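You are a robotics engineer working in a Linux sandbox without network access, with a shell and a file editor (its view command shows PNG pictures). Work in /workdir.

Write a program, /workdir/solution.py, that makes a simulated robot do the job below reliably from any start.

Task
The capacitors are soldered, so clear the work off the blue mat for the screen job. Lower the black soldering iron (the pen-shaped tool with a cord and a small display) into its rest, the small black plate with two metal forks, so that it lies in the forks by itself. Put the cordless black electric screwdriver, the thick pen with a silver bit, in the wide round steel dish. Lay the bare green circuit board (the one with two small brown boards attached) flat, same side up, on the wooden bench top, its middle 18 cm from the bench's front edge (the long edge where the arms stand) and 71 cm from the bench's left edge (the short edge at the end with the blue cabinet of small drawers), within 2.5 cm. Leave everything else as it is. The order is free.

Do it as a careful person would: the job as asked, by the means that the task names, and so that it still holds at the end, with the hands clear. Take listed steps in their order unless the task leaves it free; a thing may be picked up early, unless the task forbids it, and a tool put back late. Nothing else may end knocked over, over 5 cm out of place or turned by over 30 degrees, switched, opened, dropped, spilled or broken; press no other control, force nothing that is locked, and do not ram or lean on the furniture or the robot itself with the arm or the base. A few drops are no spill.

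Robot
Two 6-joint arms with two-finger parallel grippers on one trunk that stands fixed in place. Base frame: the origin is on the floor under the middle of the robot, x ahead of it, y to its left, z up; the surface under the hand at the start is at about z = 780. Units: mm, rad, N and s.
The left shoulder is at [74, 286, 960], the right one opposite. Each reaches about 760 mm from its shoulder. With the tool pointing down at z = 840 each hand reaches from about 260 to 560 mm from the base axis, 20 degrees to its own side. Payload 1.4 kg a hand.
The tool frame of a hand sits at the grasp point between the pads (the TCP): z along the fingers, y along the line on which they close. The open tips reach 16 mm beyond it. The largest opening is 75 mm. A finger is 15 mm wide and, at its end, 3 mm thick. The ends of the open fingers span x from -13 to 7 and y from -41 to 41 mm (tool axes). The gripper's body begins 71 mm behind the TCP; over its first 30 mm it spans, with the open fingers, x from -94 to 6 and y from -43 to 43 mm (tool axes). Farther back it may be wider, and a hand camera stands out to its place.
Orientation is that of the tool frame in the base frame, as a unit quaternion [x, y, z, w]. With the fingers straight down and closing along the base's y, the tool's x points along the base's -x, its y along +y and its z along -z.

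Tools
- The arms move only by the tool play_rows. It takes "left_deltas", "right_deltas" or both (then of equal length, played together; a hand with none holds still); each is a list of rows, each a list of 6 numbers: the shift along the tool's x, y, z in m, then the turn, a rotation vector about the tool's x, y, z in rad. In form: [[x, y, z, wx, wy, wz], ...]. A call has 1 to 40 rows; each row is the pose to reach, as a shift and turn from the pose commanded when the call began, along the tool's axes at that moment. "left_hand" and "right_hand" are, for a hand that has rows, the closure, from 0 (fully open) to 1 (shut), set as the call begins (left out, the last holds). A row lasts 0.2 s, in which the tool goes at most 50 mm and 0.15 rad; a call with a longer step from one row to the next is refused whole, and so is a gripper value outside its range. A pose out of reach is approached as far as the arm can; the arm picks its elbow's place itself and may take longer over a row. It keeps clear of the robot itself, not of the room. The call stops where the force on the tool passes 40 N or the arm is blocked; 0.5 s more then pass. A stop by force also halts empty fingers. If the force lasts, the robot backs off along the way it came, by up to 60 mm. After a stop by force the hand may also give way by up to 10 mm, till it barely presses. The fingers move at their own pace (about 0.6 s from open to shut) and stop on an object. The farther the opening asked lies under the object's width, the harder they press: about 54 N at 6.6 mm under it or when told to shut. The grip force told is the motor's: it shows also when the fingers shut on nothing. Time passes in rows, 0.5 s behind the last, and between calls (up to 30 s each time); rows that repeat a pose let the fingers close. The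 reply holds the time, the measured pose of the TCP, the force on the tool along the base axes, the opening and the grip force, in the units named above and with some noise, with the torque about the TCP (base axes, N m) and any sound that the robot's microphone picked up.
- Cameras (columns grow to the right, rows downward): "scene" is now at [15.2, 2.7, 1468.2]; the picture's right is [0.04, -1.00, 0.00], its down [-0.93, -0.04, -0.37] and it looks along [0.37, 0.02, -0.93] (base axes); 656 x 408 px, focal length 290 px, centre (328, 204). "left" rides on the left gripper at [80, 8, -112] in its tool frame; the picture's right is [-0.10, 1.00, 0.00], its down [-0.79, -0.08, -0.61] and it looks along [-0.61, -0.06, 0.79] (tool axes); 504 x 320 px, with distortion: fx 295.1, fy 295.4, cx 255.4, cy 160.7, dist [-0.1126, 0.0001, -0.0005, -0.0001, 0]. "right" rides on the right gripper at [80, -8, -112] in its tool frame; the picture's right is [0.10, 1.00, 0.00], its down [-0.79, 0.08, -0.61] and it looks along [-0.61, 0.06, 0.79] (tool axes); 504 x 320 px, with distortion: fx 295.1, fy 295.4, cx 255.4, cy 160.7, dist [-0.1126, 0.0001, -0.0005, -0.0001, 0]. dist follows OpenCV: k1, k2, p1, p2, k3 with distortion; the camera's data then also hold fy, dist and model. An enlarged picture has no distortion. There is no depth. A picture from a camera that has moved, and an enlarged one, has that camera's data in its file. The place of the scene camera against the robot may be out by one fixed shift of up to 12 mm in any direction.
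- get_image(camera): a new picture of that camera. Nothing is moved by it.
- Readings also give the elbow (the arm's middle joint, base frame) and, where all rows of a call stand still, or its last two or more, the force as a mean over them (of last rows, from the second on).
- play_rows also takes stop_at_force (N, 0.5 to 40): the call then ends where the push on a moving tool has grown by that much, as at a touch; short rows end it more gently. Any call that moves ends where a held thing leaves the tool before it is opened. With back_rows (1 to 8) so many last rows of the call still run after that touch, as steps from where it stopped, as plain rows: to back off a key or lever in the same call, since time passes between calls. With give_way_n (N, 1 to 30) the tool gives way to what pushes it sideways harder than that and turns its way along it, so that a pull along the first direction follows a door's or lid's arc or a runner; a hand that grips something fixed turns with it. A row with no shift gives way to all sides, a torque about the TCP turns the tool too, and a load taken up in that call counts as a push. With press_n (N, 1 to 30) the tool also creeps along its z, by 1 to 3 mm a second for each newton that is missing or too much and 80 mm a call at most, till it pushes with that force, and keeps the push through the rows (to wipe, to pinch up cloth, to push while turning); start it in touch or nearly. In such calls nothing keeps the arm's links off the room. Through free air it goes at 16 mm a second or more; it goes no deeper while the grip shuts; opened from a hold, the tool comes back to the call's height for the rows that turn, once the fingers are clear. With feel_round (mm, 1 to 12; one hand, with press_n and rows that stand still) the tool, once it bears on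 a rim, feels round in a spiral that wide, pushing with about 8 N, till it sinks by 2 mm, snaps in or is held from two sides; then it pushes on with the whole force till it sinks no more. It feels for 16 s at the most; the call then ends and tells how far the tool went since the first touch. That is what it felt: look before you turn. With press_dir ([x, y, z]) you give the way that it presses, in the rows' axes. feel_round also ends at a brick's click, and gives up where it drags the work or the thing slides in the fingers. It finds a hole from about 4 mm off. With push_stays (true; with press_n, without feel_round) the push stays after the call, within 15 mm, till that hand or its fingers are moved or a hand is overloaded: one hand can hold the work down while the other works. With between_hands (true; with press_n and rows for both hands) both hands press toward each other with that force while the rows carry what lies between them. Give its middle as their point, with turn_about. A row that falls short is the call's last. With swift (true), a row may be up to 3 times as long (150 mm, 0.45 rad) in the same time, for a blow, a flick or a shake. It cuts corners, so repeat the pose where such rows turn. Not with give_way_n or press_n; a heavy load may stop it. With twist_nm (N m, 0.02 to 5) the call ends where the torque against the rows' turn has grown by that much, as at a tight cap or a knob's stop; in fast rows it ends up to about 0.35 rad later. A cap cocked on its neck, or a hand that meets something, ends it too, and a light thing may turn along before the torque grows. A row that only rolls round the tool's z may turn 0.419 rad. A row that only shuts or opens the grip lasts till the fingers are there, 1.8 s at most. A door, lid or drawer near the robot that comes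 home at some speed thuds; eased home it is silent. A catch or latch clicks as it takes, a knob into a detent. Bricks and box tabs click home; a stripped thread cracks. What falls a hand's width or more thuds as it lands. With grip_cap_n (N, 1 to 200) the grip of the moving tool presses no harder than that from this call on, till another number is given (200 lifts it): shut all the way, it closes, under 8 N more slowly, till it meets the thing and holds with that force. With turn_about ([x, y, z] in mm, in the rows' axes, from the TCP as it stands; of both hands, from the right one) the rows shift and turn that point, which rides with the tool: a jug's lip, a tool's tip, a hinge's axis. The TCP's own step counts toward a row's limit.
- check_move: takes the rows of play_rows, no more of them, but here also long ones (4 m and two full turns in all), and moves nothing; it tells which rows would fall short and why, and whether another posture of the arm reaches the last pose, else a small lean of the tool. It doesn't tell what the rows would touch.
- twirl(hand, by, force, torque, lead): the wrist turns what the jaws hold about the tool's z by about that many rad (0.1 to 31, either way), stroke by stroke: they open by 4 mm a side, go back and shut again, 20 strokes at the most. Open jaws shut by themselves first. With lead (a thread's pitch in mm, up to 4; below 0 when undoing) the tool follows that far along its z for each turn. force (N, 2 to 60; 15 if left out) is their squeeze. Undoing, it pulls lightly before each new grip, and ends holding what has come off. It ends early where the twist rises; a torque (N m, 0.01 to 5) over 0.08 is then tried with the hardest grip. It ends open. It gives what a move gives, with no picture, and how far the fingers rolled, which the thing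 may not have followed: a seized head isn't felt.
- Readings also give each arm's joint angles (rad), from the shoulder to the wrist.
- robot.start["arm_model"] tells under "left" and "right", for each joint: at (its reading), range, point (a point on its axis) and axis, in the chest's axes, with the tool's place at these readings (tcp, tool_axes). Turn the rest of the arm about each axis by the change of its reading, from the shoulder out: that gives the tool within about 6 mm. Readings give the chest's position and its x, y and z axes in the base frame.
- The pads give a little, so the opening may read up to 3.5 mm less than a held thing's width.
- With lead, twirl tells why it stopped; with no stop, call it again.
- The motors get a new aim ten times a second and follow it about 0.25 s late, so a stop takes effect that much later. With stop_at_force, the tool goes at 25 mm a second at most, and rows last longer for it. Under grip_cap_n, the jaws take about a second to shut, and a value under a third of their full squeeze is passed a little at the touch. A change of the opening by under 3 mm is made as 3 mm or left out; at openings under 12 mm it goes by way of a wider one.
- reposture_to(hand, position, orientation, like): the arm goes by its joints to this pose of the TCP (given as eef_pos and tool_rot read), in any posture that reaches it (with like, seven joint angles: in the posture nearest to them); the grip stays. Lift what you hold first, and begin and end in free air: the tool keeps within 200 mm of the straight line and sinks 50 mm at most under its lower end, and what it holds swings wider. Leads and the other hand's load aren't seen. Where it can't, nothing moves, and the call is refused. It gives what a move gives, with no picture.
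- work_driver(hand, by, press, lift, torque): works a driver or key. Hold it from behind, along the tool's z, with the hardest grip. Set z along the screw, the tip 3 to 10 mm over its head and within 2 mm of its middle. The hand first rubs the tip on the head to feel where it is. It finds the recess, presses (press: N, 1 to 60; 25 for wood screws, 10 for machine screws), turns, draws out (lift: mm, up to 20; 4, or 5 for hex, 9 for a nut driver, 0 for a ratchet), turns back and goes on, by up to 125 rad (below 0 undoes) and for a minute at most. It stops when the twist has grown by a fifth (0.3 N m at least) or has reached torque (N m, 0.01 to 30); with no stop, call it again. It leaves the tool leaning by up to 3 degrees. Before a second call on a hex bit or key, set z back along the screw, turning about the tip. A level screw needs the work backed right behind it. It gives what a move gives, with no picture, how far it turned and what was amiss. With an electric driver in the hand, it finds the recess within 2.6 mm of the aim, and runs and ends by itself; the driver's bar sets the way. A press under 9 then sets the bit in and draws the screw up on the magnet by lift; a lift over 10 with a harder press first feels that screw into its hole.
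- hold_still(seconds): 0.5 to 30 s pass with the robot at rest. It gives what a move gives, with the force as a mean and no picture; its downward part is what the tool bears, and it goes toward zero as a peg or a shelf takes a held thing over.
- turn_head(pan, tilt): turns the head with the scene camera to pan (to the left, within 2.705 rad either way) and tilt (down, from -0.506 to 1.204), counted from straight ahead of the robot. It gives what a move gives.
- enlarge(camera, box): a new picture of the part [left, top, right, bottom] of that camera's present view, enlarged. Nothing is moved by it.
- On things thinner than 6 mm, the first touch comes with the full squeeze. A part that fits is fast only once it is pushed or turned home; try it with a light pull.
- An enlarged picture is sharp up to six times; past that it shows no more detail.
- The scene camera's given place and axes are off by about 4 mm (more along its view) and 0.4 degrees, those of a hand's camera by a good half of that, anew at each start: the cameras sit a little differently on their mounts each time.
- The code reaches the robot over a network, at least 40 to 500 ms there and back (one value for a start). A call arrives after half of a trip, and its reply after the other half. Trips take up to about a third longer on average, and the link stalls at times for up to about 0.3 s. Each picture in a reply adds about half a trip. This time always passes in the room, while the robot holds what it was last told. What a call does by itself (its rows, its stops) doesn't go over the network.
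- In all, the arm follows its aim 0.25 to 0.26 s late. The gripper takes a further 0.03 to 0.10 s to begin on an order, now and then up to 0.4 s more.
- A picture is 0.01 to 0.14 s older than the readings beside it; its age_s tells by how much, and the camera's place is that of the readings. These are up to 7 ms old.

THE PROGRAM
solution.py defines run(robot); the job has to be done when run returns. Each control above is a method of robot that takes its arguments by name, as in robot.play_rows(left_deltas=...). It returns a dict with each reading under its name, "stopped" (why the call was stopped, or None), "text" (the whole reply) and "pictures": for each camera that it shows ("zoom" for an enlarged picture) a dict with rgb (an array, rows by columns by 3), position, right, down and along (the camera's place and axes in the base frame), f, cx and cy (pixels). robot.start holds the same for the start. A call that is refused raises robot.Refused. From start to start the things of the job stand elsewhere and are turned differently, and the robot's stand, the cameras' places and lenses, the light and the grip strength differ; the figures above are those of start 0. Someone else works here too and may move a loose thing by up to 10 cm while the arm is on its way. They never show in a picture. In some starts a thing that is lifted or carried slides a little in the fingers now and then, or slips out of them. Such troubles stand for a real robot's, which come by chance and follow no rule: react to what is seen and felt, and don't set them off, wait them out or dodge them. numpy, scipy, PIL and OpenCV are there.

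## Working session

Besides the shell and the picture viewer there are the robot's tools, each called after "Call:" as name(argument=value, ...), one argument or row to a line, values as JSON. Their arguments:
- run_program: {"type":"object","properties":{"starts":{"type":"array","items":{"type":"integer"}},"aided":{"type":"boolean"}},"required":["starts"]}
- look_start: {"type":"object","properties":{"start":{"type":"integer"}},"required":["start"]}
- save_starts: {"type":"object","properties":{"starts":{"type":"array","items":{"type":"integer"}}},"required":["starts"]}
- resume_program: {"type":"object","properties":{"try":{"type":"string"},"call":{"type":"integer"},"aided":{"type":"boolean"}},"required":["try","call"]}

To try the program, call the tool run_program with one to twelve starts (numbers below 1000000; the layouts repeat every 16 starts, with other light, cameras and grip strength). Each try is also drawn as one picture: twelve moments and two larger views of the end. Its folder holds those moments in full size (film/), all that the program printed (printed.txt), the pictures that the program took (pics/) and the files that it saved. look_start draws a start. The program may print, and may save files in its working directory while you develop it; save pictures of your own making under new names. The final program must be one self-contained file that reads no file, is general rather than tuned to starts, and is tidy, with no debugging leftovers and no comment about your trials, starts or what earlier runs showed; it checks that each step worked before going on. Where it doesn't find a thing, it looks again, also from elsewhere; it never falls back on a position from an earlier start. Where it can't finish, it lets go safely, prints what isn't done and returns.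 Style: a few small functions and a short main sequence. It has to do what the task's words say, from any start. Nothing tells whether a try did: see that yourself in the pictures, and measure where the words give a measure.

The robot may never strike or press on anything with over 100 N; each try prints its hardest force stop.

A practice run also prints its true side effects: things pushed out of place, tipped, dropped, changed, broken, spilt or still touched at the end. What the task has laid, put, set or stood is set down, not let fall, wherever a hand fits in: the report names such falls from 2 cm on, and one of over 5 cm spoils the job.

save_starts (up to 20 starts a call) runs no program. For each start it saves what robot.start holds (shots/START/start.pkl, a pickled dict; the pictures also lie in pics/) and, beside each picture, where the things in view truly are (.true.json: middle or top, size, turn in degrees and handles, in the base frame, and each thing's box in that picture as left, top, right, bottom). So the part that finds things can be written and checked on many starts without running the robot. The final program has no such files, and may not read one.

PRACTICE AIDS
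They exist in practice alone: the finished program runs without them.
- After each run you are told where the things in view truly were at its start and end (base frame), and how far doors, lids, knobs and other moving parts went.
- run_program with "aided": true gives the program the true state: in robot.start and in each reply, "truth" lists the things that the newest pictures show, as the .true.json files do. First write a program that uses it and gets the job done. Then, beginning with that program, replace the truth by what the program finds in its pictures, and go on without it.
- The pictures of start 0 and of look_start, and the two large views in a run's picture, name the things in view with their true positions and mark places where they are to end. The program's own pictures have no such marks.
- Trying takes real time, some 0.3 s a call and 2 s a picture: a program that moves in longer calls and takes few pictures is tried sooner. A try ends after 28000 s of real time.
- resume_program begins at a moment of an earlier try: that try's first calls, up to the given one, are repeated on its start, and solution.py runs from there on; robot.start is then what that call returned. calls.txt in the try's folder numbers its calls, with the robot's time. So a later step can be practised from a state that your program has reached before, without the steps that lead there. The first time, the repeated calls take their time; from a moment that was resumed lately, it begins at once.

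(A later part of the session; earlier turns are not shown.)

Call:
run_program(
  starts=[1008,1009,1010,1011,1012,1013,1014,1015,1016,1017],
)

```text
start 1008: the program ran to its end; ended at 233 s after 155 calls; force stops 0; side effects: none; picture: runs/017_start1008/film.png
truly, at the start (base frame, mm): soldering iron middle [519.0, -100.0, 797.0], turned -89.0 degrees; soldering iron cradle top [410.0, -220.0, 806.0], turned -90.0 degrees; electric screwdriver middle [552.0, -124.0, 790.0], turned -135.0 degrees; steel parts dish middle [344.0, -48.0, 801.0], turned 120.0 degrees; green circuit board middle [560.0, 37.0, 789.0], turned -55.0 degrees; workbench front strip top [305.0, 0.0, 780.0], turned -90.0 degrees; soldering iron rest middle [410.0, -220.0, 802.0], turned -90.0 degrees; brown power board middle [491.0, 65.0, 792.0], turned to -0.0 degrees (shut -12.0, open 35.0); four-wire ribbon middle [508.0, 71.0, 788.0], turned to 0.0 degrees (shut -35.0, open 5.0); brown headphone board middle [520.0, 102.0, 786.0], turned to 0.0 degrees (shut -30.0, open 30.0); wire nippers middle [582.0, -155.0, 786.0], turned -90.0 degrees; tester key middle [495.0, 266.0, 807.0], slid to -0.0 (shut 0.0, open 2.0); nippers handle middle [598.0, -191.0, 788.0], turned to -0.0 degrees (shut 0.0, open 21.0); volume wheel middle [591.0, 58.0, 790.0], turned to -0.0 degrees (shut 0.0, open 240.0); narrow sorting mat middle [610.0, -276.0, 782.0], turned -90.0 degrees; tester spring contact middle [476.0, 315.0, 790.0], slid to -0.0 (shut 0.0, open 2.0)
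truly, at the end (base frame, mm): soldering iron middle [411.0, -202.0, 812.0], turned -90.0 degrees; soldering iron cradle top [410.0, -220.0, 806.0], turned -90.0 degrees; electric screwdriver middle [364.0, -30.0, 821.0], turned -135.0 degrees; steel parts dish middle [344.0, -48.0, 801.0], turned 121.0 degrees; green circuit board middle [363.0, 135.0, 787.0], turned -55.0 degrees; workbench front strip top [305.0, 0.0, 780.0], turned -90.0 degrees; iron temperature key middle [411.0, -277.0, 817.0], slid to -0.0 (shut 0.0, open 1.0); solder wire dispenser middle [476.0, 444.0, 788.0], turned -87.0 degrees; case screw middle [486.0, -410.0, 782.0], turned 180.0 degrees; tweezers leg middle [463.0, 642.0, 783.0], turned to -0.0 degrees (shut 0.0, open 4.0); tweezers middle [468.0, 631.0, 783.0], turned -86.0 degrees; brown headphone board middle [323.0, 200.0, 784.0], turned to 0.1 degrees (shut -30.0, open 30.0); iron heat key middle [411.0, -227.0, 818.0], slid to -0.0 (shut 0.0, open 1.0); brown power board middle [294.0, 163.0, 790.0], turned to -0.0 degrees (shut -12.0, open 35.0); four-wire ribbon middle [311.0, 169.0, 786.0], turned to -0.2 degrees (shut -35.0, open 5.0); handheld battery drawer middle [540.0, -482.0, 788.0], slid to 0.1 (shut 0.0, open 58.0)
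truly, parts that move: brown power board turns from -12 (shut) to 35 (open) degrees: -0 at the start, -0 to -0 on the way, -0 at the end; four-wire ribbon turns from -35 (shut) to 5 (open) degrees: 0 at the start, -0.4 to 0 on the way, -0.2 at the end; brown headphone board turns from -30 (shut) to 30 (open) degrees: 0 at the start, 0 to 0.1 on the way, 0.1 at the end; tester key slides from 0 (shut) to 2 (open) mm: -0 at the start, -0 to -0 on the way, -0 at the end; nippers handle turns from 0 (shut) to 21 (open) degrees: -0 at the start, -0 to -0 on the way, -0 at the end; volume wheel turns from 0 (shut) to 240 (open) degrees: -0 at the start, -0 to -0 on the way, 0 at the end; tester spring contact slides from 0 (shut) to 2 (open) mm: -0 at the start, -0 to -0 on the way, -0 at the end; handheld battery drawer slides from 0 (shut) to 58 (open) mm: 0.1 at the start, 0.1 to 0.1 on the way, 0.1 at the end

start 1009: the program ran to its end; ended at 257 s after 148 calls; force stops 0; side effects: none; picture: runs/017_start1009/film.png
truly, at the start (base frame, mm): soldering iron middle [519.0, -50.0, 797.0], turned -89.0 degrees; soldering iron cradle top [410.0, -170.0, 806.0], turned -90.0 degrees; electric screwdriver middle [552.0, -74.0, 790.0], turned -135.0 degrees; steel parts dish middle [265.0, 17.0, 801.0], turned 162.0 degrees; green circuit board middle [560.0, 87.0, 789.0], turned -55.0 degrees; workbench front strip top [305.0, 50.0, 780.0], turned -90.0 degrees; soldering iron rest middle [410.0, -170.0, 802.0], turned -90.0 degrees; brown power board middle [491.0, 115.0, 792.0], turned to -0.0 degrees (shut -12.0, open 35.0); four-wire ribbon middle [508.0, 121.0, 788.0], turned to 0.0 degrees (shut -35.0, open 5.0); brown headphone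 board middle [520.0, 152.0, 786.0], turned to 0.0 degrees (shut -30.0, open 30.0); tester key middle [495.0, 316.0, 807.0], slid to -0.0 (shut 0.0, open 2.0); volume wheel middle [591.0, 108.0, 790.0], turned to -0.0 degrees (shut 0.0, open 240.0); tester spring contact middle [476.0, 365.0, 790.0], slid to -0.0 (shut 0.0, open 2.0); parts tester middle [514.0, 340.0, 793.0], turned -90.0 degrees; wire nippers middle [582.0, -105.0, 786.0], turned -90.0 degrees; large silicone mat middle [622.0, 54.0, 783.0], turned -90.0 degrees
truly, at the end (base frame, mm): soldering iron middle [409.0, -144.0, 812.0], turned -91.0 degrees; soldering iron cradle top [410.0, -170.0, 806.0], turned -90.0 degrees; electric screwdriver middle [283.0, 37.0, 821.0], turned -135.0 degrees; steel parts dish middle [265.0, 17.0, 801.0], turned 162.0 degrees; green circuit board middle [366.0, 188.0, 787.0], turned -55.0 degrees; old 10 F capacitor c9 middle [274.0, 240.0, 789.0], turned -49.0 degrees; old 100 F capacitor c10 middle [305.0, 247.0, 785.0], turned -83.0 degrees; old 100 F capacitor c11 middle [308.0, 240.0, 785.0], turned -84.0 degrees; brown headphone board middle [329.0, 253.0, 784.0], turned to 8.8 degrees (shut -30.0, open 30.0); old 100 F capacitor c8 middle [290.0, 222.0, 792.0], turned -49.0 degrees; brown power board middle [297.0, 215.0, 790.0], turned to 0.3 degrees (shut -12.0, open 35.0); four-wire ribbon middle [316.0, 222.0, 786.0], turned to -5.6 degrees (shut -35.0, open 5.0); old 33 F capacitor c7 middle [300.0, 210.0, 790.0], turned -49.0 degrees; solder wire dispenser middle [476.0, 494.0, 788.0], turned -87.0 degrees; case screw middle [486.0, -360.0, 782.0], turned 180.0 degrees; old 10 F capacitor c4 middle [336.0, 167.0, 786.0], turned -55.0 degrees
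truly, parts that move: brown power board turns from -12 (shut) to 35 (open) degrees: -0 at the start, -0 to 0.3 on the way, 0.3 at the end; four-wire ribbon turns from -35 (shut) to 5 (open) degrees: 0 at the start, -5.6 to 0.4 on the way, -5.6 at the end; brown headphone board turns from -30 (shut) to 30 (open) degrees: 0 at the start, 0 to 8.8 on the way, 8.8 at the end; tester key slides from 0 (shut) to 2 (open) mm: -0 at the start, -0 to -0 on the way, -0 at the end; volume wheel turns from 0 (shut) to 240 (open) degrees: -0 at the start, -0 to -0 on the way, 0 at the end; tester spring contact slides from 0 (shut) to 2 (open) mm: -0 at the start, -0 to -0 on the way, -0 at the end; handheld battery drawer slides from 0 (shut) to 58 (open) mm: 0.1 at the start, 0.1 to 0.1 on the way, 0.1 at the end; desoldering gun switch turns from -12 (shut) to 12 (open) degrees: -12 at the start, -12 to -12 on the way, -12 at the end

start 1010: the program ran to its end; ended at 228 s after 154 calls; force stops 0; side effects: none; picture: runs/017_start1010/film.png
truly, at the start (base frame, mm): soldering iron middle [519.0, -50.0, 797.0], turned -89.0 degrees; soldering iron cradle top [410.0, -170.0, 806.0], turned -90.0 degrees; electric screwdriver middle [552.0, -74.0, 790.0], turned -135.0 degrees; steel parts dish middle [259.0, -62.0, 801.0], turned 135.0 degrees; green circuit board middle [560.0, 87.0, 789.0], turned -55.0 degrees; workbench front strip top [305.0, 50.0, 780.0], turned -90.0 degrees; soldering iron rest middle [410.0, -170.0, 802.0], turned -90.0 degrees; brown power board middle [491.0, 115.0, 792.0], turned to -0.0 degrees (shut -12.0, open 35.0); four-wire ribbon middle [508.0, 121.0, 788.0], turned to 0.0 degrees (shut -35.0, open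 5.0); brown headphone board middle [520.0, 152.0, 786.0], turned to 0.0 degrees (shut -30.0, open 30.0); wire nippers middle [582.0, -105.0, 786.0], turned -90.0 degrees; nippers handle middle [598.0, -141.0, 788.0], turned to -0.0 degrees (shut 0.0, open 21.0); narrow sorting mat middle [610.0, -226.0, 782.0], turned -90.0 degrees; tester key middle [495.0, 316.0, 807.0], slid to -0.0 (shut 0.0, open 2.0); volume wheel middle [591.0, 108.0, 790.0], turned to -0.0 degrees (shut 0.0, open 240.0); tester spring contact middle [476.0, 365.0, 790.0], slid to -0.0 (shut 0.0, open 2.0)
truly, at the end (base frame, mm): soldering iron middle [411.0, -144.0, 812.0], turned -91.0 degrees; soldering iron cradle top [410.0, -170.0, 806.0], turned -90.0 degrees; electric screwdriver middle [276.0, -34.0, 821.0], turned -120.0 degrees; steel parts dish middle [259.0, -62.0, 801.0], turned 135.0 degrees; green circuit board middle [364.0, 196.0, 787.0], turned -55.0 degrees; workbench front strip top [305.0, 50.0, 780.0], turned -90.0 degrees; old 10 F capacitor c9 middle [272.0, 249.0, 789.0], turned -49.0 degrees; old 100 F capacitor c10 middle [299.0, 256.0, 785.0], turned -75.0 degrees; old 100 F capacitor c11 middle [301.0, 249.0, 785.0], turned -75.0 degrees; brown headphone board middle [324.0, 261.0, 784.0], turned to -0.1 degrees (shut -30.0, open 30.0); old 100 F capacitor c8 middle [289.0, 230.0, 792.0], turned -49.0 degrees; brown power board middle [295.0, 224.0, 790.0], turned to -0.0 degrees (shut -12.0, open 35.0); four-wire ribbon middle [312.0, 230.0, 786.0], turned to 0.2 degrees (shut -35.0, open 5.0); old 33 F capacitor c7 middle [298.0, 218.0, 790.0], turned -49.0 degrees; solder wire dispenser middle [476.0, 494.0, 788.0], turned -87.0 degrees; tweezers leg middle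 [463.0, 692.0, 783.0], turned to -0.0 degrees (shut 0.0, open 4.0)
truly, parts that move: brown power board turns from -12 (shut) to 35 (open) degrees: -0 at the start, -0 to -0 on the way, -0 at the end; four-wire ribbon turns from -35 (shut) to 5 (open) degrees: 0 at the start, 0 to 0.2 on the way, 0.2 at the end; brown headphone board turns from -30 (shut) to 30 (open) degrees: 0 at the start, -0.1 to 0 on the way, -0.1 at the end; nippers handle turns from 0 (shut) to 21 (open) degrees: -0 at the start, -0 to -0 on the way, -0 at the end; tester key slides from 0 (shut) to 2 (open) mm: -0 at the start, -0 to -0 on the way, -0 at the end; volume wheel turns from 0 (shut) to 240 (open) degrees: -0 at the start, -0 to -0 on the way, 0 at the end; tester spring contact slides from 0 (shut) to 2 (open) mm: -0 at the start, -0 to -0 on the way, -0 at the end; handheld battery drawer slides from 0 (shut) to 58 (open) mm: 0.1 at the start, 0.1 to 0.1 on the way, 0.1 at the end

start 1011: the program ran to its end; ended at 1135 s after 588 calls; force stops 0; side effects: parts dish was pushed out of place; picture: runs/017_start1011/film.png
truly, at the start (base frame, mm): soldering iron middle [519.0, -50.0, 797.0], turned -89.0 degrees; soldering iron cradle top [410.0, -170.0, 806.0], turned -90.0 degrees; electric screwdriver middle [552.0, -74.0, 790.0], turned -135.0 degrees; steel parts dish middle [323.0, -4.0, 801.0], turned -89.0 degrees; green circuit board middle [560.0, 87.0, 789.0], turned -55.0 degrees; workbench front strip top [305.0, 50.0, 780.0], turned -90.0 degrees; soldering iron rest middle [410.0, -170.0, 802.0], turned -90.0 degrees; brown power board middle [491.0, 115.0, 792.0], turned to -0.0 degrees (shut -12.0, open 35.0); four-wire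 ribbon middle [508.0, 121.0, 788.0], turned to 0.0 degrees (shut -35.0, open 5.0); brown headphone board middle [520.0, 152.0, 786.0], turned to 0.0 degrees (shut -30.0, open 30.0); wire nippers middle [582.0, -105.0, 786.0], turned -90.0 degrees; nippers handle middle [598.0, -141.0, 788.0], turned to -0.0 degrees (shut 0.0, open 21.0); narrow sorting mat middle [610.0, -226.0, 782.0], turned -90.0 degrees; volume wheel middle [591.0, 108.0, 790.0], turned to -0.0 degrees (shut 0.0, open 240.0); tester spring contact middle [476.0, 365.0, 790.0], slid to -0.0 (shut 0.0, open 2.0); parts tester middle [514.0, 340.0, 793.0], turned -90.0 degrees
truly, at the end (base frame, mm): soldering iron middle [409.0, -153.0, 808.0], turned -81.0 degrees; soldering iron cradle top [400.0, -170.0, 806.0], turned -102.0 degrees; electric screwdriver middle [401.0, -173.0, 820.0], turned -103.0 degrees; steel parts dish middle [249.0, -39.0, 801.0], turned -88.0 degrees; green circuit board middle [362.0, 189.0, 787.0], turned -56.0 degrees; workbench front strip top [305.0, 50.0, 780.0], turned -90.0 degrees; brown headphone board middle [323.0, 255.0, 784.0], turned to 2.4 degrees (shut -30.0, open 30.0); brown power board middle [294.0, 218.0, 790.0], turned to -0.5 degrees (shut -12.0, open 35.0); solder wire dispenser middle [476.0, 494.0, 788.0], turned -87.0 degrees; tweezers leg middle [463.0, 692.0, 783.0], turned to -0.0 degrees (shut 0.0, open 4.0); tweezers middle [468.0, 681.0, 783.0], turned -86.0 degrees; old 100 F capacitor c5 middle [373.0, 200.0, 786.0], turned -56.0 degrees; volume wheel middle [394.0, 210.0, 788.0], turned to 0.0 degrees (shut 0.0, open 240.0); handheld back shell middle [540.0, -500.0, 803.0], turned -90.0 degrees; old 100 F capacitor c6 middle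 [378.0, 193.0, 786.0], turned -56.0 degrees; tester key middle [495.0, 316.0, 807.0], slid to -0.0 (shut 0.0, open 2.0)
truly, parts that move: brown power board turns from -12 (shut) to 35 (open) degrees: -0 at the start, -0.5 to -0 on the way, -0.5 at the end; four-wire ribbon turns from -35 (shut) to 5 (open) degrees: 0 at the start, -0.9 to 0.2 on the way, -0.1 at the end; brown headphone board turns from -30 (shut) to 30 (open) degrees: 0 at the start, -0.2 to 2.4 on the way, 2.4 at the end; nippers handle turns from 0 (shut) to 21 (open) degrees: -0 at the start, -0 to -0 on the way, -0 at the end; volume wheel turns from 0 (shut) to 240 (open) degrees: -0 at the start, -0 to -0 on the way, 0 at the end; tester spring contact slides from 0 (shut) to 2 (open) mm: -0 at the start, -0 to -0 on the way, -0 at the end; handheld battery drawer slides from 0 (shut) to 58 (open) mm: 0.1 at the start, 0 to 0.1 on the way, 0 at the end; desoldering gun switch turns from -12 (shut) to 12 (open) degrees: -12 at the start, -12 to -12 on the way, -12 at the end
Could not lay the circuit board on the bench yet: the move was stopped (stopped in row 4 (left hand): the held thing left the tool; the commanded pose is now the measured one).
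Could not put the screwdriver in the dish yet: the move was stopped (stopped in row 8 (right hand): the held thing left the tool; the commanded pose is now the measured one).
Could not lower the soldering iron into its rest yet: it did not come to rest at the height of its place.
Could not lower the soldering iron into its rest yet: it did not come to rest at the height of its place.
Could not lower the soldering iron into its rest yet: it did not come to rest at the height of its place.
Could not lower the soldering iron into its rest yet: the move was stopped (stopped in row 5 (right hand): the held thing left the tool; the commanded pose is now the measured one).
Could not lower the soldering iron into its rest yet: it did not come to rest at the height of its place.
Could not lower the soldering iron into its rest yet: the iron's rest was not found.
Could not lower the soldering iron into its rest yet: the iron's rest was not found.
Could not put the screwdriver in the dish yet: no hand reaches it.
Could not put the screwdriver in the dish yet: no hand reaches it.
Could not put the screwdriver in the dish yet: no hand reaches it.
Could not put the screwdriver in the dish yet: no hand reaches it.
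Could not put the screwdriver in the dish yet: no hand reaches it.
Could not put the screwdriver in the dish yet: no hand reaches it.
Could not put the screwdriver in the dish yet: no hand reaches it.
Could not put the screwdriver in the dish yet: no hand reaches it.
Not done: lower the soldering iron into its rest.
Not done: put the screwdriver in the dish.

start 1012: the program ran to its end; ended at 289 s after 197 calls; force stops 0; side effects: none; picture: runs/017_start1012/film.png
truly, at the start (base frame, mm): soldering iron middle [519.0, -50.0, 797.0], turned -89.0 degrees; soldering iron cradle top [410.0, -170.0, 806.0], turned -90.0 degrees; electric screwdriver middle [552.0, -74.0, 790.0], turned -135.0 degrees; steel parts dish middle [248.0, 18.0, 801.0], turned 108.0 degrees; green circuit board middle [560.0, 87.0, 789.0], turned -55.0 degrees; workbench front strip top [305.0, 50.0, 780.0], turned -90.0 degrees; soldering iron rest middle [410.0, -170.0, 802.0], turned -90.0 degrees; brown power board middle [491.0, 115.0, 792.0], turned to -0.0 degrees (shut -12.0, open 35.0); four-wire ribbon middle [508.0, 121.0, 788.0], turned to 0.0 degrees (shut -35.0, open 5.0); brown headphone board middle [520.0, 152.0, 786.0], turned to 0.0 degrees (shut -30.0, open 30.0); wire nippers middle [582.0, -105.0, 786.0], turned -90.0 degrees; tester key middle [495.0, 316.0, 807.0], slid to -0.0 (shut 0.0, open 2.0); nippers handle middle [598.0, -141.0, 788.0], turned to -0.0 degrees (shut 0.0, open 21.0); narrow sorting mat middle [610.0, -226.0, 782.0], turned -90.0 degrees; volume wheel middle [591.0, 108.0, 790.0], turned to -0.0 degrees (shut 0.0, open 240.0); parts tester middle [514.0, 340.0, 793.0], turned -90.0 degrees
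truly, at the end (base frame, mm): soldering iron middle [410.0, -141.0, 812.0], turned -90.0 degrees; soldering iron cradle top [410.0, -170.0, 806.0], turned -90.0 degrees; electric screwdriver middle [271.0, 41.0, 821.0], turned -136.0 degrees; steel parts dish middle [248.0, 18.0, 801.0], turned 108.0 degrees; green circuit board middle [367.0, 193.0, 787.0], turned -56.0 degrees; workbench front strip top [305.0, 50.0, 780.0], turned -90.0 degrees; old 10 F capacitor c9 middle [276.0, 247.0, 789.0], turned -50.0 degrees; old 100 F capacitor c10 middle [310.0, 251.0, 785.0], turned -82.0 degrees; old 100 F capacitor c8 middle [292.0, 228.0, 792.0], turned -50.0 degrees; old 100 F capacitor c11 middle [314.0, 244.0, 785.0], turned -84.0 degrees; brown headphone board middle [334.0, 259.0, 784.0], turned to 18.9 degrees (shut -30.0, open 30.0); brown power board middle [299.0, 221.0, 790.0], turned to 0.2 degrees (shut -12.0, open 35.0); old 33 F capacitor c7 middle [302.0, 216.0, 790.0], turned -50.0 degrees; four-wire ribbon middle [320.0, 228.0, 786.0], turned to -10.1 degrees (shut -35.0, open 5.0); solder wire dispenser middle [476.0, 494.0, 788.0], turned -87.0 degrees; case screw middle [486.0, -360.0, 782.0], turned 180.0 degrees
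truly, parts that move: brown power board turns from -12 (shut) to 35 (open) degrees: -0 at the start, -0 to 0.2 on the way, 0.2 at the end; four-wire ribbon turns from -35 (shut) to 5 (open) degrees: 0 at the start, -10.1 to 0 on the way, -10.1 at the end; brown headphone board turns from -30 (shut) to 30 (open) degrees: 0 at the start, -0.1 to 18.9 on the way, 18.9 at the end; tester key slides from 0 (shut) to 2 (open) mm: -0 at the start, -0 to -0 on the way, -0 at the end; nippers handle turns from 0 (shut) to 21 (open) degrees: -0 at the start, -0 to -0 on the way, -0 at the end; volume wheel turns from 0 (shut) to 240 (open) degrees: -0 at the start, -0 to -0 on the way, 0 at the end; handheld battery drawer slides from 0 (shut) to 58 (open) mm: 0.1 at the start, 0.1 to 0.1 on the way, 0.1 at the end; desoldering gun switch turns from -12 (shut) to 12 (open) degrees: -12 at the start, -12 to -12 on the way, -12 at the end
Could not put the screwdriver in the dish yet: the move was stopped (stopped in row 6 (right hand): the held thing left the tool; the commanded pose is now the measured one).

start 1013: the program ran to its end; ended at 658 s after 433 calls; force stops 0; side effects: electric screwdriver was let fall 4 cm into its place; picture: runs/017_start1013/film.png
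truly, at the start (base frame, mm): soldering iron middle [519.0, 1.0, 797.0], turned -89.0 degrees; soldering iron cradle top [410.0, -120.0, 806.0], turned -90.0 degrees; electric screwdriver middle [552.0, -24.0, 790.0], turned -135.0 degrees; steel parts dish middle [314.0, 65.0, 801.0], turned 174.0 degrees; green circuit board middle [560.0, 137.0, 789.0], turned -55.0 degrees; workbench front strip top [305.0, 100.0, 780.0], turned -90.0 degrees; soldering iron rest middle [410.0, -120.0, 802.0], turned -90.0 degrees; brown power board middle [491.0, 165.0, 792.0], turned to -0.0 degrees (shut -12.0, open 35.0); four-wire ribbon middle [508.0, 171.0, 788.0], turned to 0.0 degrees (shut -35.0, open 5.0); brown headphone board middle [520.0, 202.0, 786.0], turned to 0.0 degrees (shut -30.0, open 30.0); wire nippers middle [582.0, -55.0, 786.0], turned -90.0 degrees; volume wheel middle [591.0, 158.0, 790.0], turned to -0.0 degrees (shut 0.0, open 240.0); tester key middle [495.0, 366.0, 807.0], slid to -0.0 (shut 0.0, open 2.0); nippers handle middle [598.0, -91.0, 788.0], turned to -0.0 degrees (shut 0.0, open 21.0); narrow sorting mat middle [610.0, -176.0, 782.0], turned -90.0 degrees; large silicone mat middle [622.0, 105.0, 783.0], turned -90.0 degrees
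truly, at the end (base frame, mm): soldering iron middle [412.0, -98.0, 812.0], turned -90.0 degrees; soldering iron cradle top [410.0, -120.0, 806.0], turned -90.0 degrees; electric screwdriver middle [538.0, -39.0, 791.0], turned -135.0 degrees; steel parts dish middle [314.0, 65.0, 801.0], turned 174.0 degrees; green circuit board middle [361.0, 240.0, 787.0], turned -55.0 degrees; workbench front strip top [305.0, 100.0, 780.0], turned -90.0 degrees; old 10 F capacitor c9 middle [270.0, 293.0, 789.0], turned -49.0 degrees; old 100 F capacitor c10 middle [300.0, 301.0, 785.0], turned -74.0 degrees; old 100 F capacitor c11 middle [302.0, 293.0, 785.0], turned -74.0 degrees; old 100 F capacitor c8 middle [287.0, 274.0, 792.0], turned -49.0 degrees; brown headphone board middle [324.0, 305.0, 784.0], turned to 3.0 degrees (shut -30.0, open 30.0); brown power board middle [293.0, 268.0, 790.0], turned to 0.1 degrees (shut -12.0, open 35.0); old 33 F capacitor c7 middle [296.0, 263.0, 790.0], turned -49.0 degrees; four-wire ribbon middle [312.0, 275.0, 786.0], turned to -3.3 degrees (shut -35.0, open 5.0); solder wire dispenser middle [476.0, 544.0, 788.0], turned -87.0 degrees; old 10 F capacitor c4 middle [332.0, 219.0, 786.0], turned -55.0 degrees
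truly, parts that move: brown power board turns from -12 (shut) to 35 (open) degrees: -0 at the start, -0 to 0.1 on the way, 0.1 at the end; four-wire ribbon turns from -35 (shut) to 5 (open) degrees: 0 at the start, -3.3 to 0.1 on the way, -3.3 at the end; brown headphone board turns from -30 (shut) to 30 (open) degrees: 0 at the start, 0 to 3.1 on the way, 3 at the end; volume wheel turns from 0 (shut) to 240 (open) degrees: -0 at the start, -0 to -0 on the way, 0 at the end; tester key slides from 0 (shut) to 2 (open) mm: -0 at the start, -0 to -0 on the way, -0 at the end; nippers handle turns from 0 (shut) to 21 (open) degrees: -0 at the start, -0 to -0 on the way, -0 at the end; handheld battery drawer slides from 0 (shut) to 58 (open) mm: 0.1 at the start, 0.1 to 0.1 on the way, 0.1 at the end; tester spring contact slides from 0 (shut) to 2 (open) mm: -0 at the start, -0 to -0 on the way, -0 at the end
Could not lower the soldering iron into its rest yet: the move was stopped (stopped in row 5 (right hand): the held thing left the tool; the commanded pose is now the measured one).
Could not put the screwdriver in the dish yet: the move was stopped (stopped in row 5 (right hand): the held thing left the tool; the commanded pose is now the measured one).
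Could not put the screwdriver in the dish yet: the move was stopped (stopped in row 6 (right hand): the held thing left the tool; the commanded pose is now the measured one).
Could not put the screwdriver in the dish yet: the fingers met something on their way down.
Could not put the screwdriver in the dish yet: the fingers met something on their way down.
Could not put the screwdriver in the dish yet: the fingers met something on their way down.
Could not put the screwdriver in the dish yet: the fingers met something on their way down.
Could not put the screwdriver in the dish yet: the fingers met something on their way down.
Could not put the screwdriver in the dish yet: the fingers met something on their way down.
Could not put the screwdriver in the dish yet: the fingers met something on their way down.
Not done: put the screwdriver in the dish.

start 1014: the program ran to its end; ended at 240 s after 156 calls; force stops 0; side effects: none; picture: runs/017_start1014/film.png
truly, at the start (base frame, mm): soldering iron middle [569.0, -99.0, 797.0], turned -89.0 degrees; soldering iron cradle top [460.0, -220.0, 806.0], turned -90.0 degrees; electric screwdriver middle [602.0, -124.0, 790.0], turned -135.0 degrees; steel parts dish middle [305.0, -57.0, 801.0], turned -98.0 degrees; green circuit board middle [610.0, 37.0, 789.0], turned -55.0 degrees; workbench front strip top [355.0, 0.0, 780.0], turned -90.0 degrees; soldering iron rest middle [460.0, -220.0, 802.0], turned -90.0 degrees; brown power board middle [541.0, 65.0, 792.0], turned to -0.0 degrees (shut -12.0, open 35.0); four-wire ribbon middle [558.0, 71.0, 788.0], turned to 0.0 degrees (shut -35.0, open 5.0); brown headphone board middle [570.0, 102.0, 786.0], turned to 0.0 degrees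 (shut -30.0, open 30.0); tester key middle [545.0, 266.0, 807.0], slid to -0.0 (shut 0.0, open 2.0); wire nippers middle [632.0, -155.0, 786.0], turned -90.0 degrees; tester spring contact middle [526.0, 315.0, 790.0], slid to -0.0 (shut 0.0, open 2.0); nippers handle middle [648.0, -191.0, 788.0], turned to -0.0 degrees (shut 0.0, open 21.0); parts tester middle [564.0, 290.0, 793.0], turned -90.0 degrees; volume wheel middle [641.0, 58.0, 790.0], turned to -0.0 degrees (shut 0.0, open 240.0)
truly, at the end (base frame, mm): soldering iron middle [461.0, -192.0, 812.0], turned -90.0 degrees; soldering iron cradle top [460.0, -220.0, 806.0], turned -90.0 degrees; electric screwdriver middle [329.0, -35.0, 821.0], turned -135.0 degrees; steel parts dish middle [305.0, -57.0, 801.0], turned -98.0 degrees; green circuit board middle [404.0, 132.0, 787.0], turned -55.0 degrees; workbench front strip top [355.0, 0.0, 780.0], turned -90.0 degrees; brown headphone board middle [363.0, 198.0, 784.0], turned to 2.8 degrees (shut -30.0, open 30.0); solder wire dispenser middle [526.0, 444.0, 788.0], turned -87.0 degrees; brown power board middle [335.0, 160.0, 790.0], turned to 0.0 degrees (shut -12.0, open 35.0); tweezers leg middle [513.0, 642.0, 783.0], turned to -0.0 degrees (shut 0.0, open 4.0); tweezers middle [518.0, 631.0, 783.0], turned -86.0 degrees
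truly, parts that move: brown power board turns from -12 (shut) to 35 (open) degrees: -0 at the start, -0 to -0 on the way, 0 at the end; four-wire ribbon turns from -35 (shut) to 5 (open) degrees: 0 at the start, -0.3 to 0 on the way, -0.3 at the end; brown headphone board turns from -30 (shut) to 30 (open) degrees: 0 at the start, 0 to 2.8 on the way, 2.8 at the end; tester key slides from 0 (shut) to 2 (open) mm: -0 at the start, -0 to -0 on the way, -0 at the end; tester spring contact slides from 0 (shut) to 2 (open) mm: -0 at the start, -0 to -0 on the way, -0 at the end; nippers handle turns from 0 (shut) to 21 (open) degrees: -0 at the start, -0 to -0 on the way, -0 at the end; volume wheel turns from 0 (shut) to 240 (open) degrees: -0 at the start, -0 to -0 on the way, 0 at the end; handheld battery drawer slides from 0 (shut) to 58 (open) mm: 0.1 at the start, 0.1 to 0.1 on the way, 0.1 at the end

start 1015: the program ran to its end; ended at 238 s after 154 calls; force stops 0; side effects: none; picture: runs/017_start1015/film.png
truly, at the start (base frame, mm): soldering iron middle [519.0, 0.0, 797.0], turned -89.0 degrees; soldering iron cradle top [410.0, -120.0, 806.0], turned -90.0 degrees; electric screwdriver middle [552.0, -24.0, 790.0], turned -135.0 degrees; steel parts dish middle [261.0, -20.0, 801.0], turned 85.0 degrees; green circuit board middle [560.0, 137.0, 789.0], turned -55.0 degrees; workbench front strip top [305.0, 100.0, 780.0], turned -90.0 degrees; soldering iron rest middle [410.0, -120.0, 802.0], turned -90.0 degrees; brown power board middle [491.0, 165.0, 792.0], turned to -0.0 degrees (shut -12.0, open 35.0); four-wire ribbon middle [508.0, 171.0, 788.0], turned to 0.0 degrees (shut -35.0, open 5.0); brown headphone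 board middle [520.0, 202.0, 786.0], turned to 0.0 degrees (shut -30.0, open 30.0); wire nippers middle [582.0, -55.0, 786.0], turned -90.0 degrees; nippers handle middle [598.0, -91.0, 788.0], turned to -0.0 degrees (shut 0.0, open 21.0); tester key middle [495.0, 366.0, 807.0], slid to -0.0 (shut 0.0, open 2.0); volume wheel middle [591.0, 158.0, 790.0], turned to -0.0 degrees (shut 0.0, open 240.0); narrow sorting mat middle [610.0, -176.0, 782.0], turned -90.0 degrees; tester spring contact middle [476.0, 415.0, 790.0], slid to -0.0 (shut 0.0, open 2.0)
truly, at the end (base frame, mm): soldering iron middle [412.0, -92.0, 812.0], turned -90.0 degrees; soldering iron cradle top [410.0, -120.0, 806.0], turned -90.0 degrees; electric screwdriver middle [276.0, 7.0, 821.0], turned -120.0 degrees; steel parts dish middle [261.0, -20.0, 801.0], turned 85.0 degrees; green circuit board middle [371.0, 229.0, 787.0], turned -56.0 degrees; workbench front strip top [305.0, 100.0, 780.0], turned -90.0 degrees; old 10 F capacitor c9 middle [280.0, 284.0, 789.0], turned -50.0 degrees; old 100 F capacitor c10 middle [307.0, 290.0, 785.0], turned -83.0 degrees; old 100 F capacitor c11 middle [310.0, 282.0, 785.0], turned -82.0 degrees; old 100 F capacitor c8 middle [297.0, 265.0, 792.0], turned -50.0 degrees; brown headphone board middle [331.0, 296.0, 784.0], turned to 4.0 degrees (shut -30.0, open 30.0); brown power board middle [303.0, 259.0, 790.0], turned to 0.0 degrees (shut -12.0, open 35.0); old 33 F capacitor c7 middle [306.0, 253.0, 790.0], turned -50.0 degrees; four-wire ribbon middle [320.0, 265.0, 786.0], turned to 0.2 degrees (shut -35.0, open 5.0); solder wire dispenser middle [476.0, 544.0, 788.0], turned -87.0 degrees; old 10 F capacitor c4 middle [341.0, 209.0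, 786.0], turned -56.0 degrees
truly, parts that move: brown power board turns from -12 (shut) to 35 (open) degrees: -0 at the start, -0 to -0 on the way, 0 at the end; four-wire ribbon turns from -35 (shut) to 5 (open) degrees: 0 at the start, -0.8 to 0.2 on the way, 0.2 at the end; brown headphone board turns from -30 (shut) to 30 (open) degrees: 0 at the start, 0 to 4.5 on the way, 4 at the end; nippers handle turns from 0 (shut) to 21 (open) degrees: -0 at the start, -0 to -0 on the way, -0 at the end; tester key slides from 0 (shut) to 2 (open) mm: -0 at the start, -0 to -0 on the way, -0 at the end; volume wheel turns from 0 (shut) to 240 (open) degrees: -0 at the start, -0 to -0 on the way, 0 at the end; tester spring contact slides from 0 (shut) to 2 (open) mm: -0 at the start, -0 to -0 on the way, -0 at the end; handheld battery drawer slides from 0 (shut) to 58 (open) mm: 0.1 at the start, 0.1 to 0.1 on the way, 0.1 at the end

start 1016: the program ran to its end; ended at 305 s after 159 calls; force stops 0; side effects: none; picture: runs/017_start1016/film.png
truly, at the start (base frame, mm): soldering iron middle [519.0, 0.0, 797.0], turned -89.0 degrees; soldering iron cradle top [410.0, -120.0, 806.0], turned -90.0 degrees; electric screwdriver middle [552.0, -24.0, 790.0], turned -135.0 degrees; steel parts dish middle [251.0, -79.0, 801.0], turned -160.0 degrees; green circuit board middle [560.0, 137.0, 789.0], turned -55.0 degrees; workbench front strip top [305.0, 100.0, 780.0], turned -90.0 degrees; soldering iron rest middle [410.0, -120.0, 802.0], turned -90.0 degrees; brown power board middle [491.0, 165.0, 792.0], turned to -0.0 degrees (shut -12.0, open 35.0); four-wire ribbon middle [508.0, 171.0, 788.0], turned to 0.0 degrees (shut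 -35.0, open 5.0); brown headphone board middle [520.0, 202.0, 786.0], turned to 0.0 degrees (shut -30.0, open 30.0); wire nippers middle [582.0, -55.0, 786.0], turned -90.0 degrees; nippers handle middle [598.0, -91.0, 788.0], turned to -0.0 degrees (shut 0.0, open 21.0); narrow sorting mat middle [610.0, -176.0, 782.0], turned -90.0 degrees; handheld battery drawer middle [540.0, -382.0, 788.0], slid to 0.1 (shut 0.0, open 58.0); volume wheel middle [591.0, 158.0, 790.0], turned to -0.0 degrees (shut 0.0, open 240.0); tester key middle [495.0, 366.0, 807.0], slid to -0.0 (shut 0.0, open 2.0)
truly, at the end (base frame, mm): soldering iron middle [408.0, -42.0, 816.0], turned -85.0 degrees; soldering iron cradle top [410.0, -120.0, 806.0], turned -90.0 degrees; electric screwdriver middle [407.0, -148.0, 817.0], turned -82.0 degrees; steel parts dish middle [251.0, -79.0, 801.0], turned -160.0 degrees; green circuit board middle [365.0, 237.0, 787.0], turned -56.0 degrees; workbench front strip top [305.0, 100.0, 780.0], turned -90.0 degrees; old 10 F capacitor c9 middle [275.0, 291.0, 789.0], turned -50.0 degrees; old 100 F capacitor c10 middle [300.0, 298.0, 783.0], turned -73.0 degrees; old 100 F capacitor c11 middle [302.0, 291.0, 783.0], turned -73.0 degrees; old 100 F capacitor c8 middle [291.0, 272.0, 792.0], turned -50.0 degrees; brown headphone board middle [325.0, 303.0, 784.0], turned to -2.2 degrees (shut -30.0, open 30.0); brown power board middle [297.0, 266.0, 790.0], turned to -0.3 degrees (shut -12.0, open 35.0); old 33 F capacitor c7 middle [300.0, 261.0, 790.0], turned -50.0 degrees; four-wire ribbon middle [314.0, 272.0, 786.0], turned to 1.3 degrees (shut -35.0, open 5.0); solder wire dispenser middle [476.0, 544.0, 788.0], turned -87.0 degrees;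 old 10 F capacitor c4 middle [336.0, 217.0, 786.0], turned -56.0 degrees
truly, parts that move: brown power board turns from -12 (shut) to 35 (open) degrees: -0 at the start, -0.3 to -0 on the way, -0.3 at the end; four-wire ribbon turns from -35 (shut) to 5 (open) degrees: 0 at the start, -0.6 to 1.3 on the way, 1.3 at the end; brown headphone board turns from -30 (shut) to 30 (open) degrees: 0 at the start, -2.2 to 0 on the way, -2.2 at the end; nippers handle turns from 0 (shut) to 21 (open) degrees: -0 at the start, -0 to -0 on the way, -0 at the end; handheld battery drawer slides from 0 (shut) to 58 (open) mm: 0.1 at the start, 0 to 0.1 on the way, 0 at the end; volume wheel turns from 0 (shut) to 240 (open) degrees: -0 at the start, -0 to -0 on the way, 0 at the end; tester key slides from 0 (shut) to 2 (open) mm: -0 at the start, -0 to -0 on the way, -0 at the end; tester spring contact slides from 0 (shut) to 2 (open) mm: -0 at the start, -0 to -0 on the way, -0 at the end
Could not put the screwdriver in the dish yet: no hand reaches it.
Could not put the screwdriver in the dish yet: no hand reaches it.
Could not put the screwdriver in the dish yet: no hand reaches it.
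Could not put the screwdriver in the dish yet: no hand reaches it.
Could not put the screwdriver in the dish yet: no hand reaches it.
Could not put the screwdriver in the dish yet: no hand reaches it.
Could not put the screwdriver in the dish yet: no hand reaches it.
Could not put the screwdriver in the dish yet: no hand reaches it.
Could not put the screwdriver in the dish yet: no hand reaches it.
Not done: put the screwdriver in the dish.

start 1017: the program ran to its end; ended at 229 s after 149 calls; force stops 0; side effects: none; picture: runs/017_start1017/film.png
truly, at the start (base frame, mm): soldering iron middle [519.0, -50.0, 797.0], turned -89.0 degrees; soldering iron cradle top [410.0, -170.0, 806.0], turned -90.0 degrees; electric screwdriver middle [552.0, -74.0, 790.0], turned -135.0 degrees; steel parts dish middle [282.0, 16.0, 801.0], turned -95.0 degrees; green circuit board middle [560.0, 87.0, 789.0], turned -55.0 degrees; workbench front strip top [305.0, 50.0, 780.0], turned -90.0 degrees; soldering iron rest middle [410.0, -170.0, 802.0], turned -90.0 degrees; brown power board middle [491.0, 115.0, 792.0], turned to -0.0 degrees (shut -12.0, open 35.0); four-wire ribbon middle [508.0, 121.0, 788.0], turned to 0.0 degrees (shut -35.0, open 5.0); brown headphone board middle [520.0, 152.0, 786.0], turned to 0.0 degrees (shut -30.0, open 30.0); wire nippers middle [582.0, -105.0, 786.0], turned -90.0 degrees; tester key middle [495.0, 316.0, 807.0], slid to -0.0 (shut 0.0, open 2.0); volume wheel middle [591.0, 108.0, 790.0], turned to -0.0 degrees (shut 0.0, open 240.0); nippers handle middle [598.0, -141.0, 788.0], turned to -0.0 degrees (shut 0.0, open 21.0); tester spring contact middle [476.0, 365.0, 790.0], slid to -0.0 (shut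 0.0, open 2.0); narrow sorting mat middle [610.0, -226.0, 782.0], turned -90.0 degrees
truly, at the end (base frame, mm): soldering iron middle [411.0, -142.0, 812.0], turned -91.0 degrees; soldering iron cradle top [410.0, -170.0, 806.0], turned -90.0 degrees; electric screwdriver middle [300.0, 34.0, 821.0], turned -135.0 degrees; steel parts dish middle [282.0, 16.0, 801.0], turned -95.0 degrees; green circuit board middle [365.0, 197.0, 787.0], turned -55.0 degrees; workbench front strip top [305.0, 50.0, 780.0], turned -90.0 degrees; old 10 F capacitor c9 middle [273.0, 250.0, 789.0], turned -49.0 degrees; old 100 F capacitor c10 middle [300.0, 259.0, 785.0], turned -71.0 degrees; old 100 F capacitor c11 middle [302.0, 251.0, 785.0], turned -72.0 degrees; brown headphone board middle [325.0, 262.0, 784.0], turned to -3.0 degrees (shut -30.0, open 30.0); old 100 F capacitor c8 middle [290.0, 231.0, 792.0], turned -49.0 degrees; brown power board middle [296.0, 225.0, 790.0], turned to 0.0 degrees (shut -12.0, open 35.0); four-wire ribbon middle [313.0, 232.0, 786.0], turned to 0.1 degrees (shut -35.0, open 5.0); old 33 F capacitor c7 middle [299.0, 220.0, 790.0], turned -49.0 degrees; solder wire dispenser middle [476.0, 494.0, 788.0], turned -87.0 degrees; tweezers leg middle [463.0, 692.0, 783.0], turned to -0.0 degrees (shut 0.0, open 4.0)
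truly, parts that move: brown power board turns from -12 (shut) to 35 (open) degrees: -0 at the start, -0 to -0 on the way, 0 at the end; four-wire ribbon turns from -35 (shut) to 5 (open) degrees: 0 at the start, -2.2 to 0.1 on the way, 0.1 at the end; brown headphone board turns from -30 (shut) to 30 (open) degrees: 0 at the start, -3 to 0.7 on the way, -3 at the end; tester key slides from 0 (shut) to 2 (open) mm: -0 at the start, -0 to -0 on the way, -0 at the end; volume wheel turns from 0 (shut) to 240 (open) degrees: -0 at the start, -0 to -0 on the way, 0 at the end; nippers handle turns from 0 (shut) to 21 (open) degrees: -0 at the start, -0 to -0 on the way, -0 at the end; tester spring contact slides from 0 (shut) to 2 (open) mm: -0 at the start, -0 to -0 on the way, -0 at the end; handheld battery drawer slides from 0 (shut) to 58 (open) mm: 0.1 at the start, 0.1 to 0.1 on the way, 0.1 at the end
```

View /workdir/runs/017_start1016/film.png

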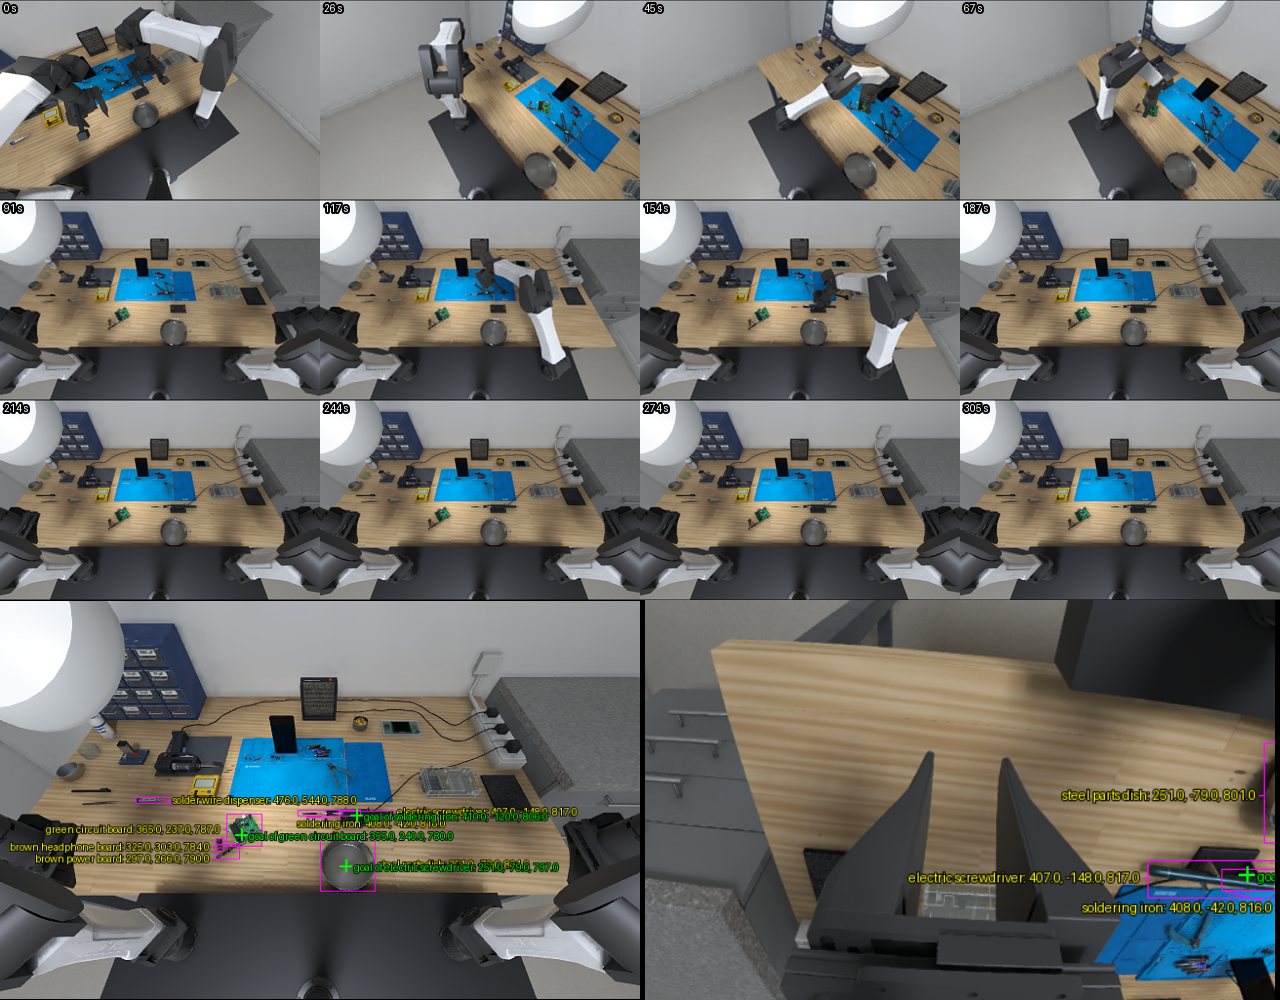

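```bash
cd /workdir && ls runs/017_start1016 runs/017_start1016/pics | head -80; cut -c1-110 runs/017_start1016/calls.txt | sed -n '55,135p'
```

```text
runs/017_start1016:
calls.txt
film
film.png
pics
printed.txt
solution.py

runs/017_start1016/pics:
000_left.json
000_left.png
000_right.json
000_right.png
000_scene.json
000_scene.png
004_right.json
004_right.png
008_left.json
008_left.png
010_scene.json
010_scene.png
011_zoom.json
011_zoom.png
012_zoom.json
012_zoom.png
013_zoom.json
013_zoom.png
014_zoom.json
014_zoom.png
017_scene.json
017_scene.png
018_zoom.json
018_zoom.png
026_left.json
026_left.png
033_left.json
033_left.png
048_left.json
048_left.png
069_scene.json
069_scene.png
070_zoom.json
070_zoom.png
071_zoom.json
071_zoom.png
072_zoom.json
072_zoom.png
073_zoom.json
073_zoom.png
081_right.json
081_right.png
088_right.json
088_right.png
105_right.json
105_right.png
124_scene.json
124_scene.png
125_zoom.json
125_zoom.png
126_zoom.json
126_zoom.png
127_zoom.json
127_zoom.png
128_zoom.json
128_zoom.png
131_scene.json
131_scene.png
132_zoom.json
132_zoom.png
133_zoom.json
133_zoom.png
134_zoom.json
134_zoom.png
135_zoom.json
135_zoom.png
138_scene.json
138_scene.png
139_zoom.json
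139_zoom.png
140_zoom.json
55 91.2 s get_image
56 91.5 s enlarge
57 91.8 s enlarge
58 92.1 s enlarge
59 92.5 s enlarge
60 101.7 s check_move
61 102.0 s check_move
62 105.7 s play_rows
63 110.2 s play_rows
64 112.9 s play_rows
65 113.2 s get_image
66 115.0 s check_move
67 115.2 s check_move
68 116.9 s play_rows
69 118.5 s play_rows
70 120.0 s play_rows
71 120.2 s get_image
72 122.2 s play_rows
73 123.5 s play_rows
74 124.8 s play_rows
75 126.1 s play_rows
76 127.4 s play_rows
77 128.7 s play_rows
78 130.1 s play_rows
79 131.4 s play_rows
80 132.9 s play_rows
81 135.8 s play_rows
82 137.6 s play_rows
83 139.5 s play_rows
84 143.0 s play_rows
85 143.2 s get_image
86 145.6 s play_rows
87 146.9 s play_rows
88 148.3 s play_rows
89 149.8 s play_rows
90 151.3 s play_rows
91 152.6 s play_rows
92 153.9 s play_rows
93 155.4 s play_rows
94 156.9 s play_rows
95 158.5 s play_rows
96 160.0 s play_rows
97 161.9 s play_rows
98 167.6 s play_rows
99 171.3 s play_rows
100 172.6 s turn_head
101 172.8 s get_image
102 173.1 s enlarge
103 173.4 s enlarge
104 173.7 s enlarge
105 174.0 s enlarge
106 186.7 s turn_head
107 186.9 s get_image
108 187.2 s enlarge
109 187.5 s enlarge
110 187.8 s enlarge
111 188.1 s enlarge
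112 200.6 s turn_head
113 200.8 s get_image
114 201.1 s enlarge
115 201.4 s enlarge
116 201.7 s enlarge
117 202.0 s enlarge
118 214.3 s turn_head
119 214.5 s get_image
120 214.8 s enlarge
121 215.1 s enlarge
122 215.4 s enlarge
123 215.7 s enlarge
124 228.7 s turn_head
125 228.9 s get_image
126 229.3 s enlarge
127 229.6 s enlarge
128 229.9 s enlarge
129 230.2 s enlarge
130 244.1 s turn_head
131 244.3 s get_image
132 244.6 s enlarge
133 244.9 s enlarge
134 245.2 s enlarge
135 245.5 s enlarge
```

```bash
cd /workdir && cat > dev/pics.py <<'EOF'
import sys,cv2,glob,numpy as np
r=sys.argv[1]; ims=[]
for n in sys.argv[2:]:
    f=glob.glob(r+'/pics/%03d_*.png'%int(n))[0]; im=cv2.imread(f); im=cv2.resize(im,(640,400),interpolation=cv2.INTER_CUBIC)
    cv2.putText(im,f.split('/')[-1],(4,18),0,.6,(0,0,255),2); ims.append(im)
while len(ims)%2: ims.append(ims[0]*0)
cv2.imwrite('/workdir/v/a.png',np.vstack([np.hstack(ims[i:i+2]) for i in range(0,len(ims),2)]))
EOF
python3 dev/pics.py runs/017_start1016 73 81 88 105 126 128
```

```text
(no output)
```

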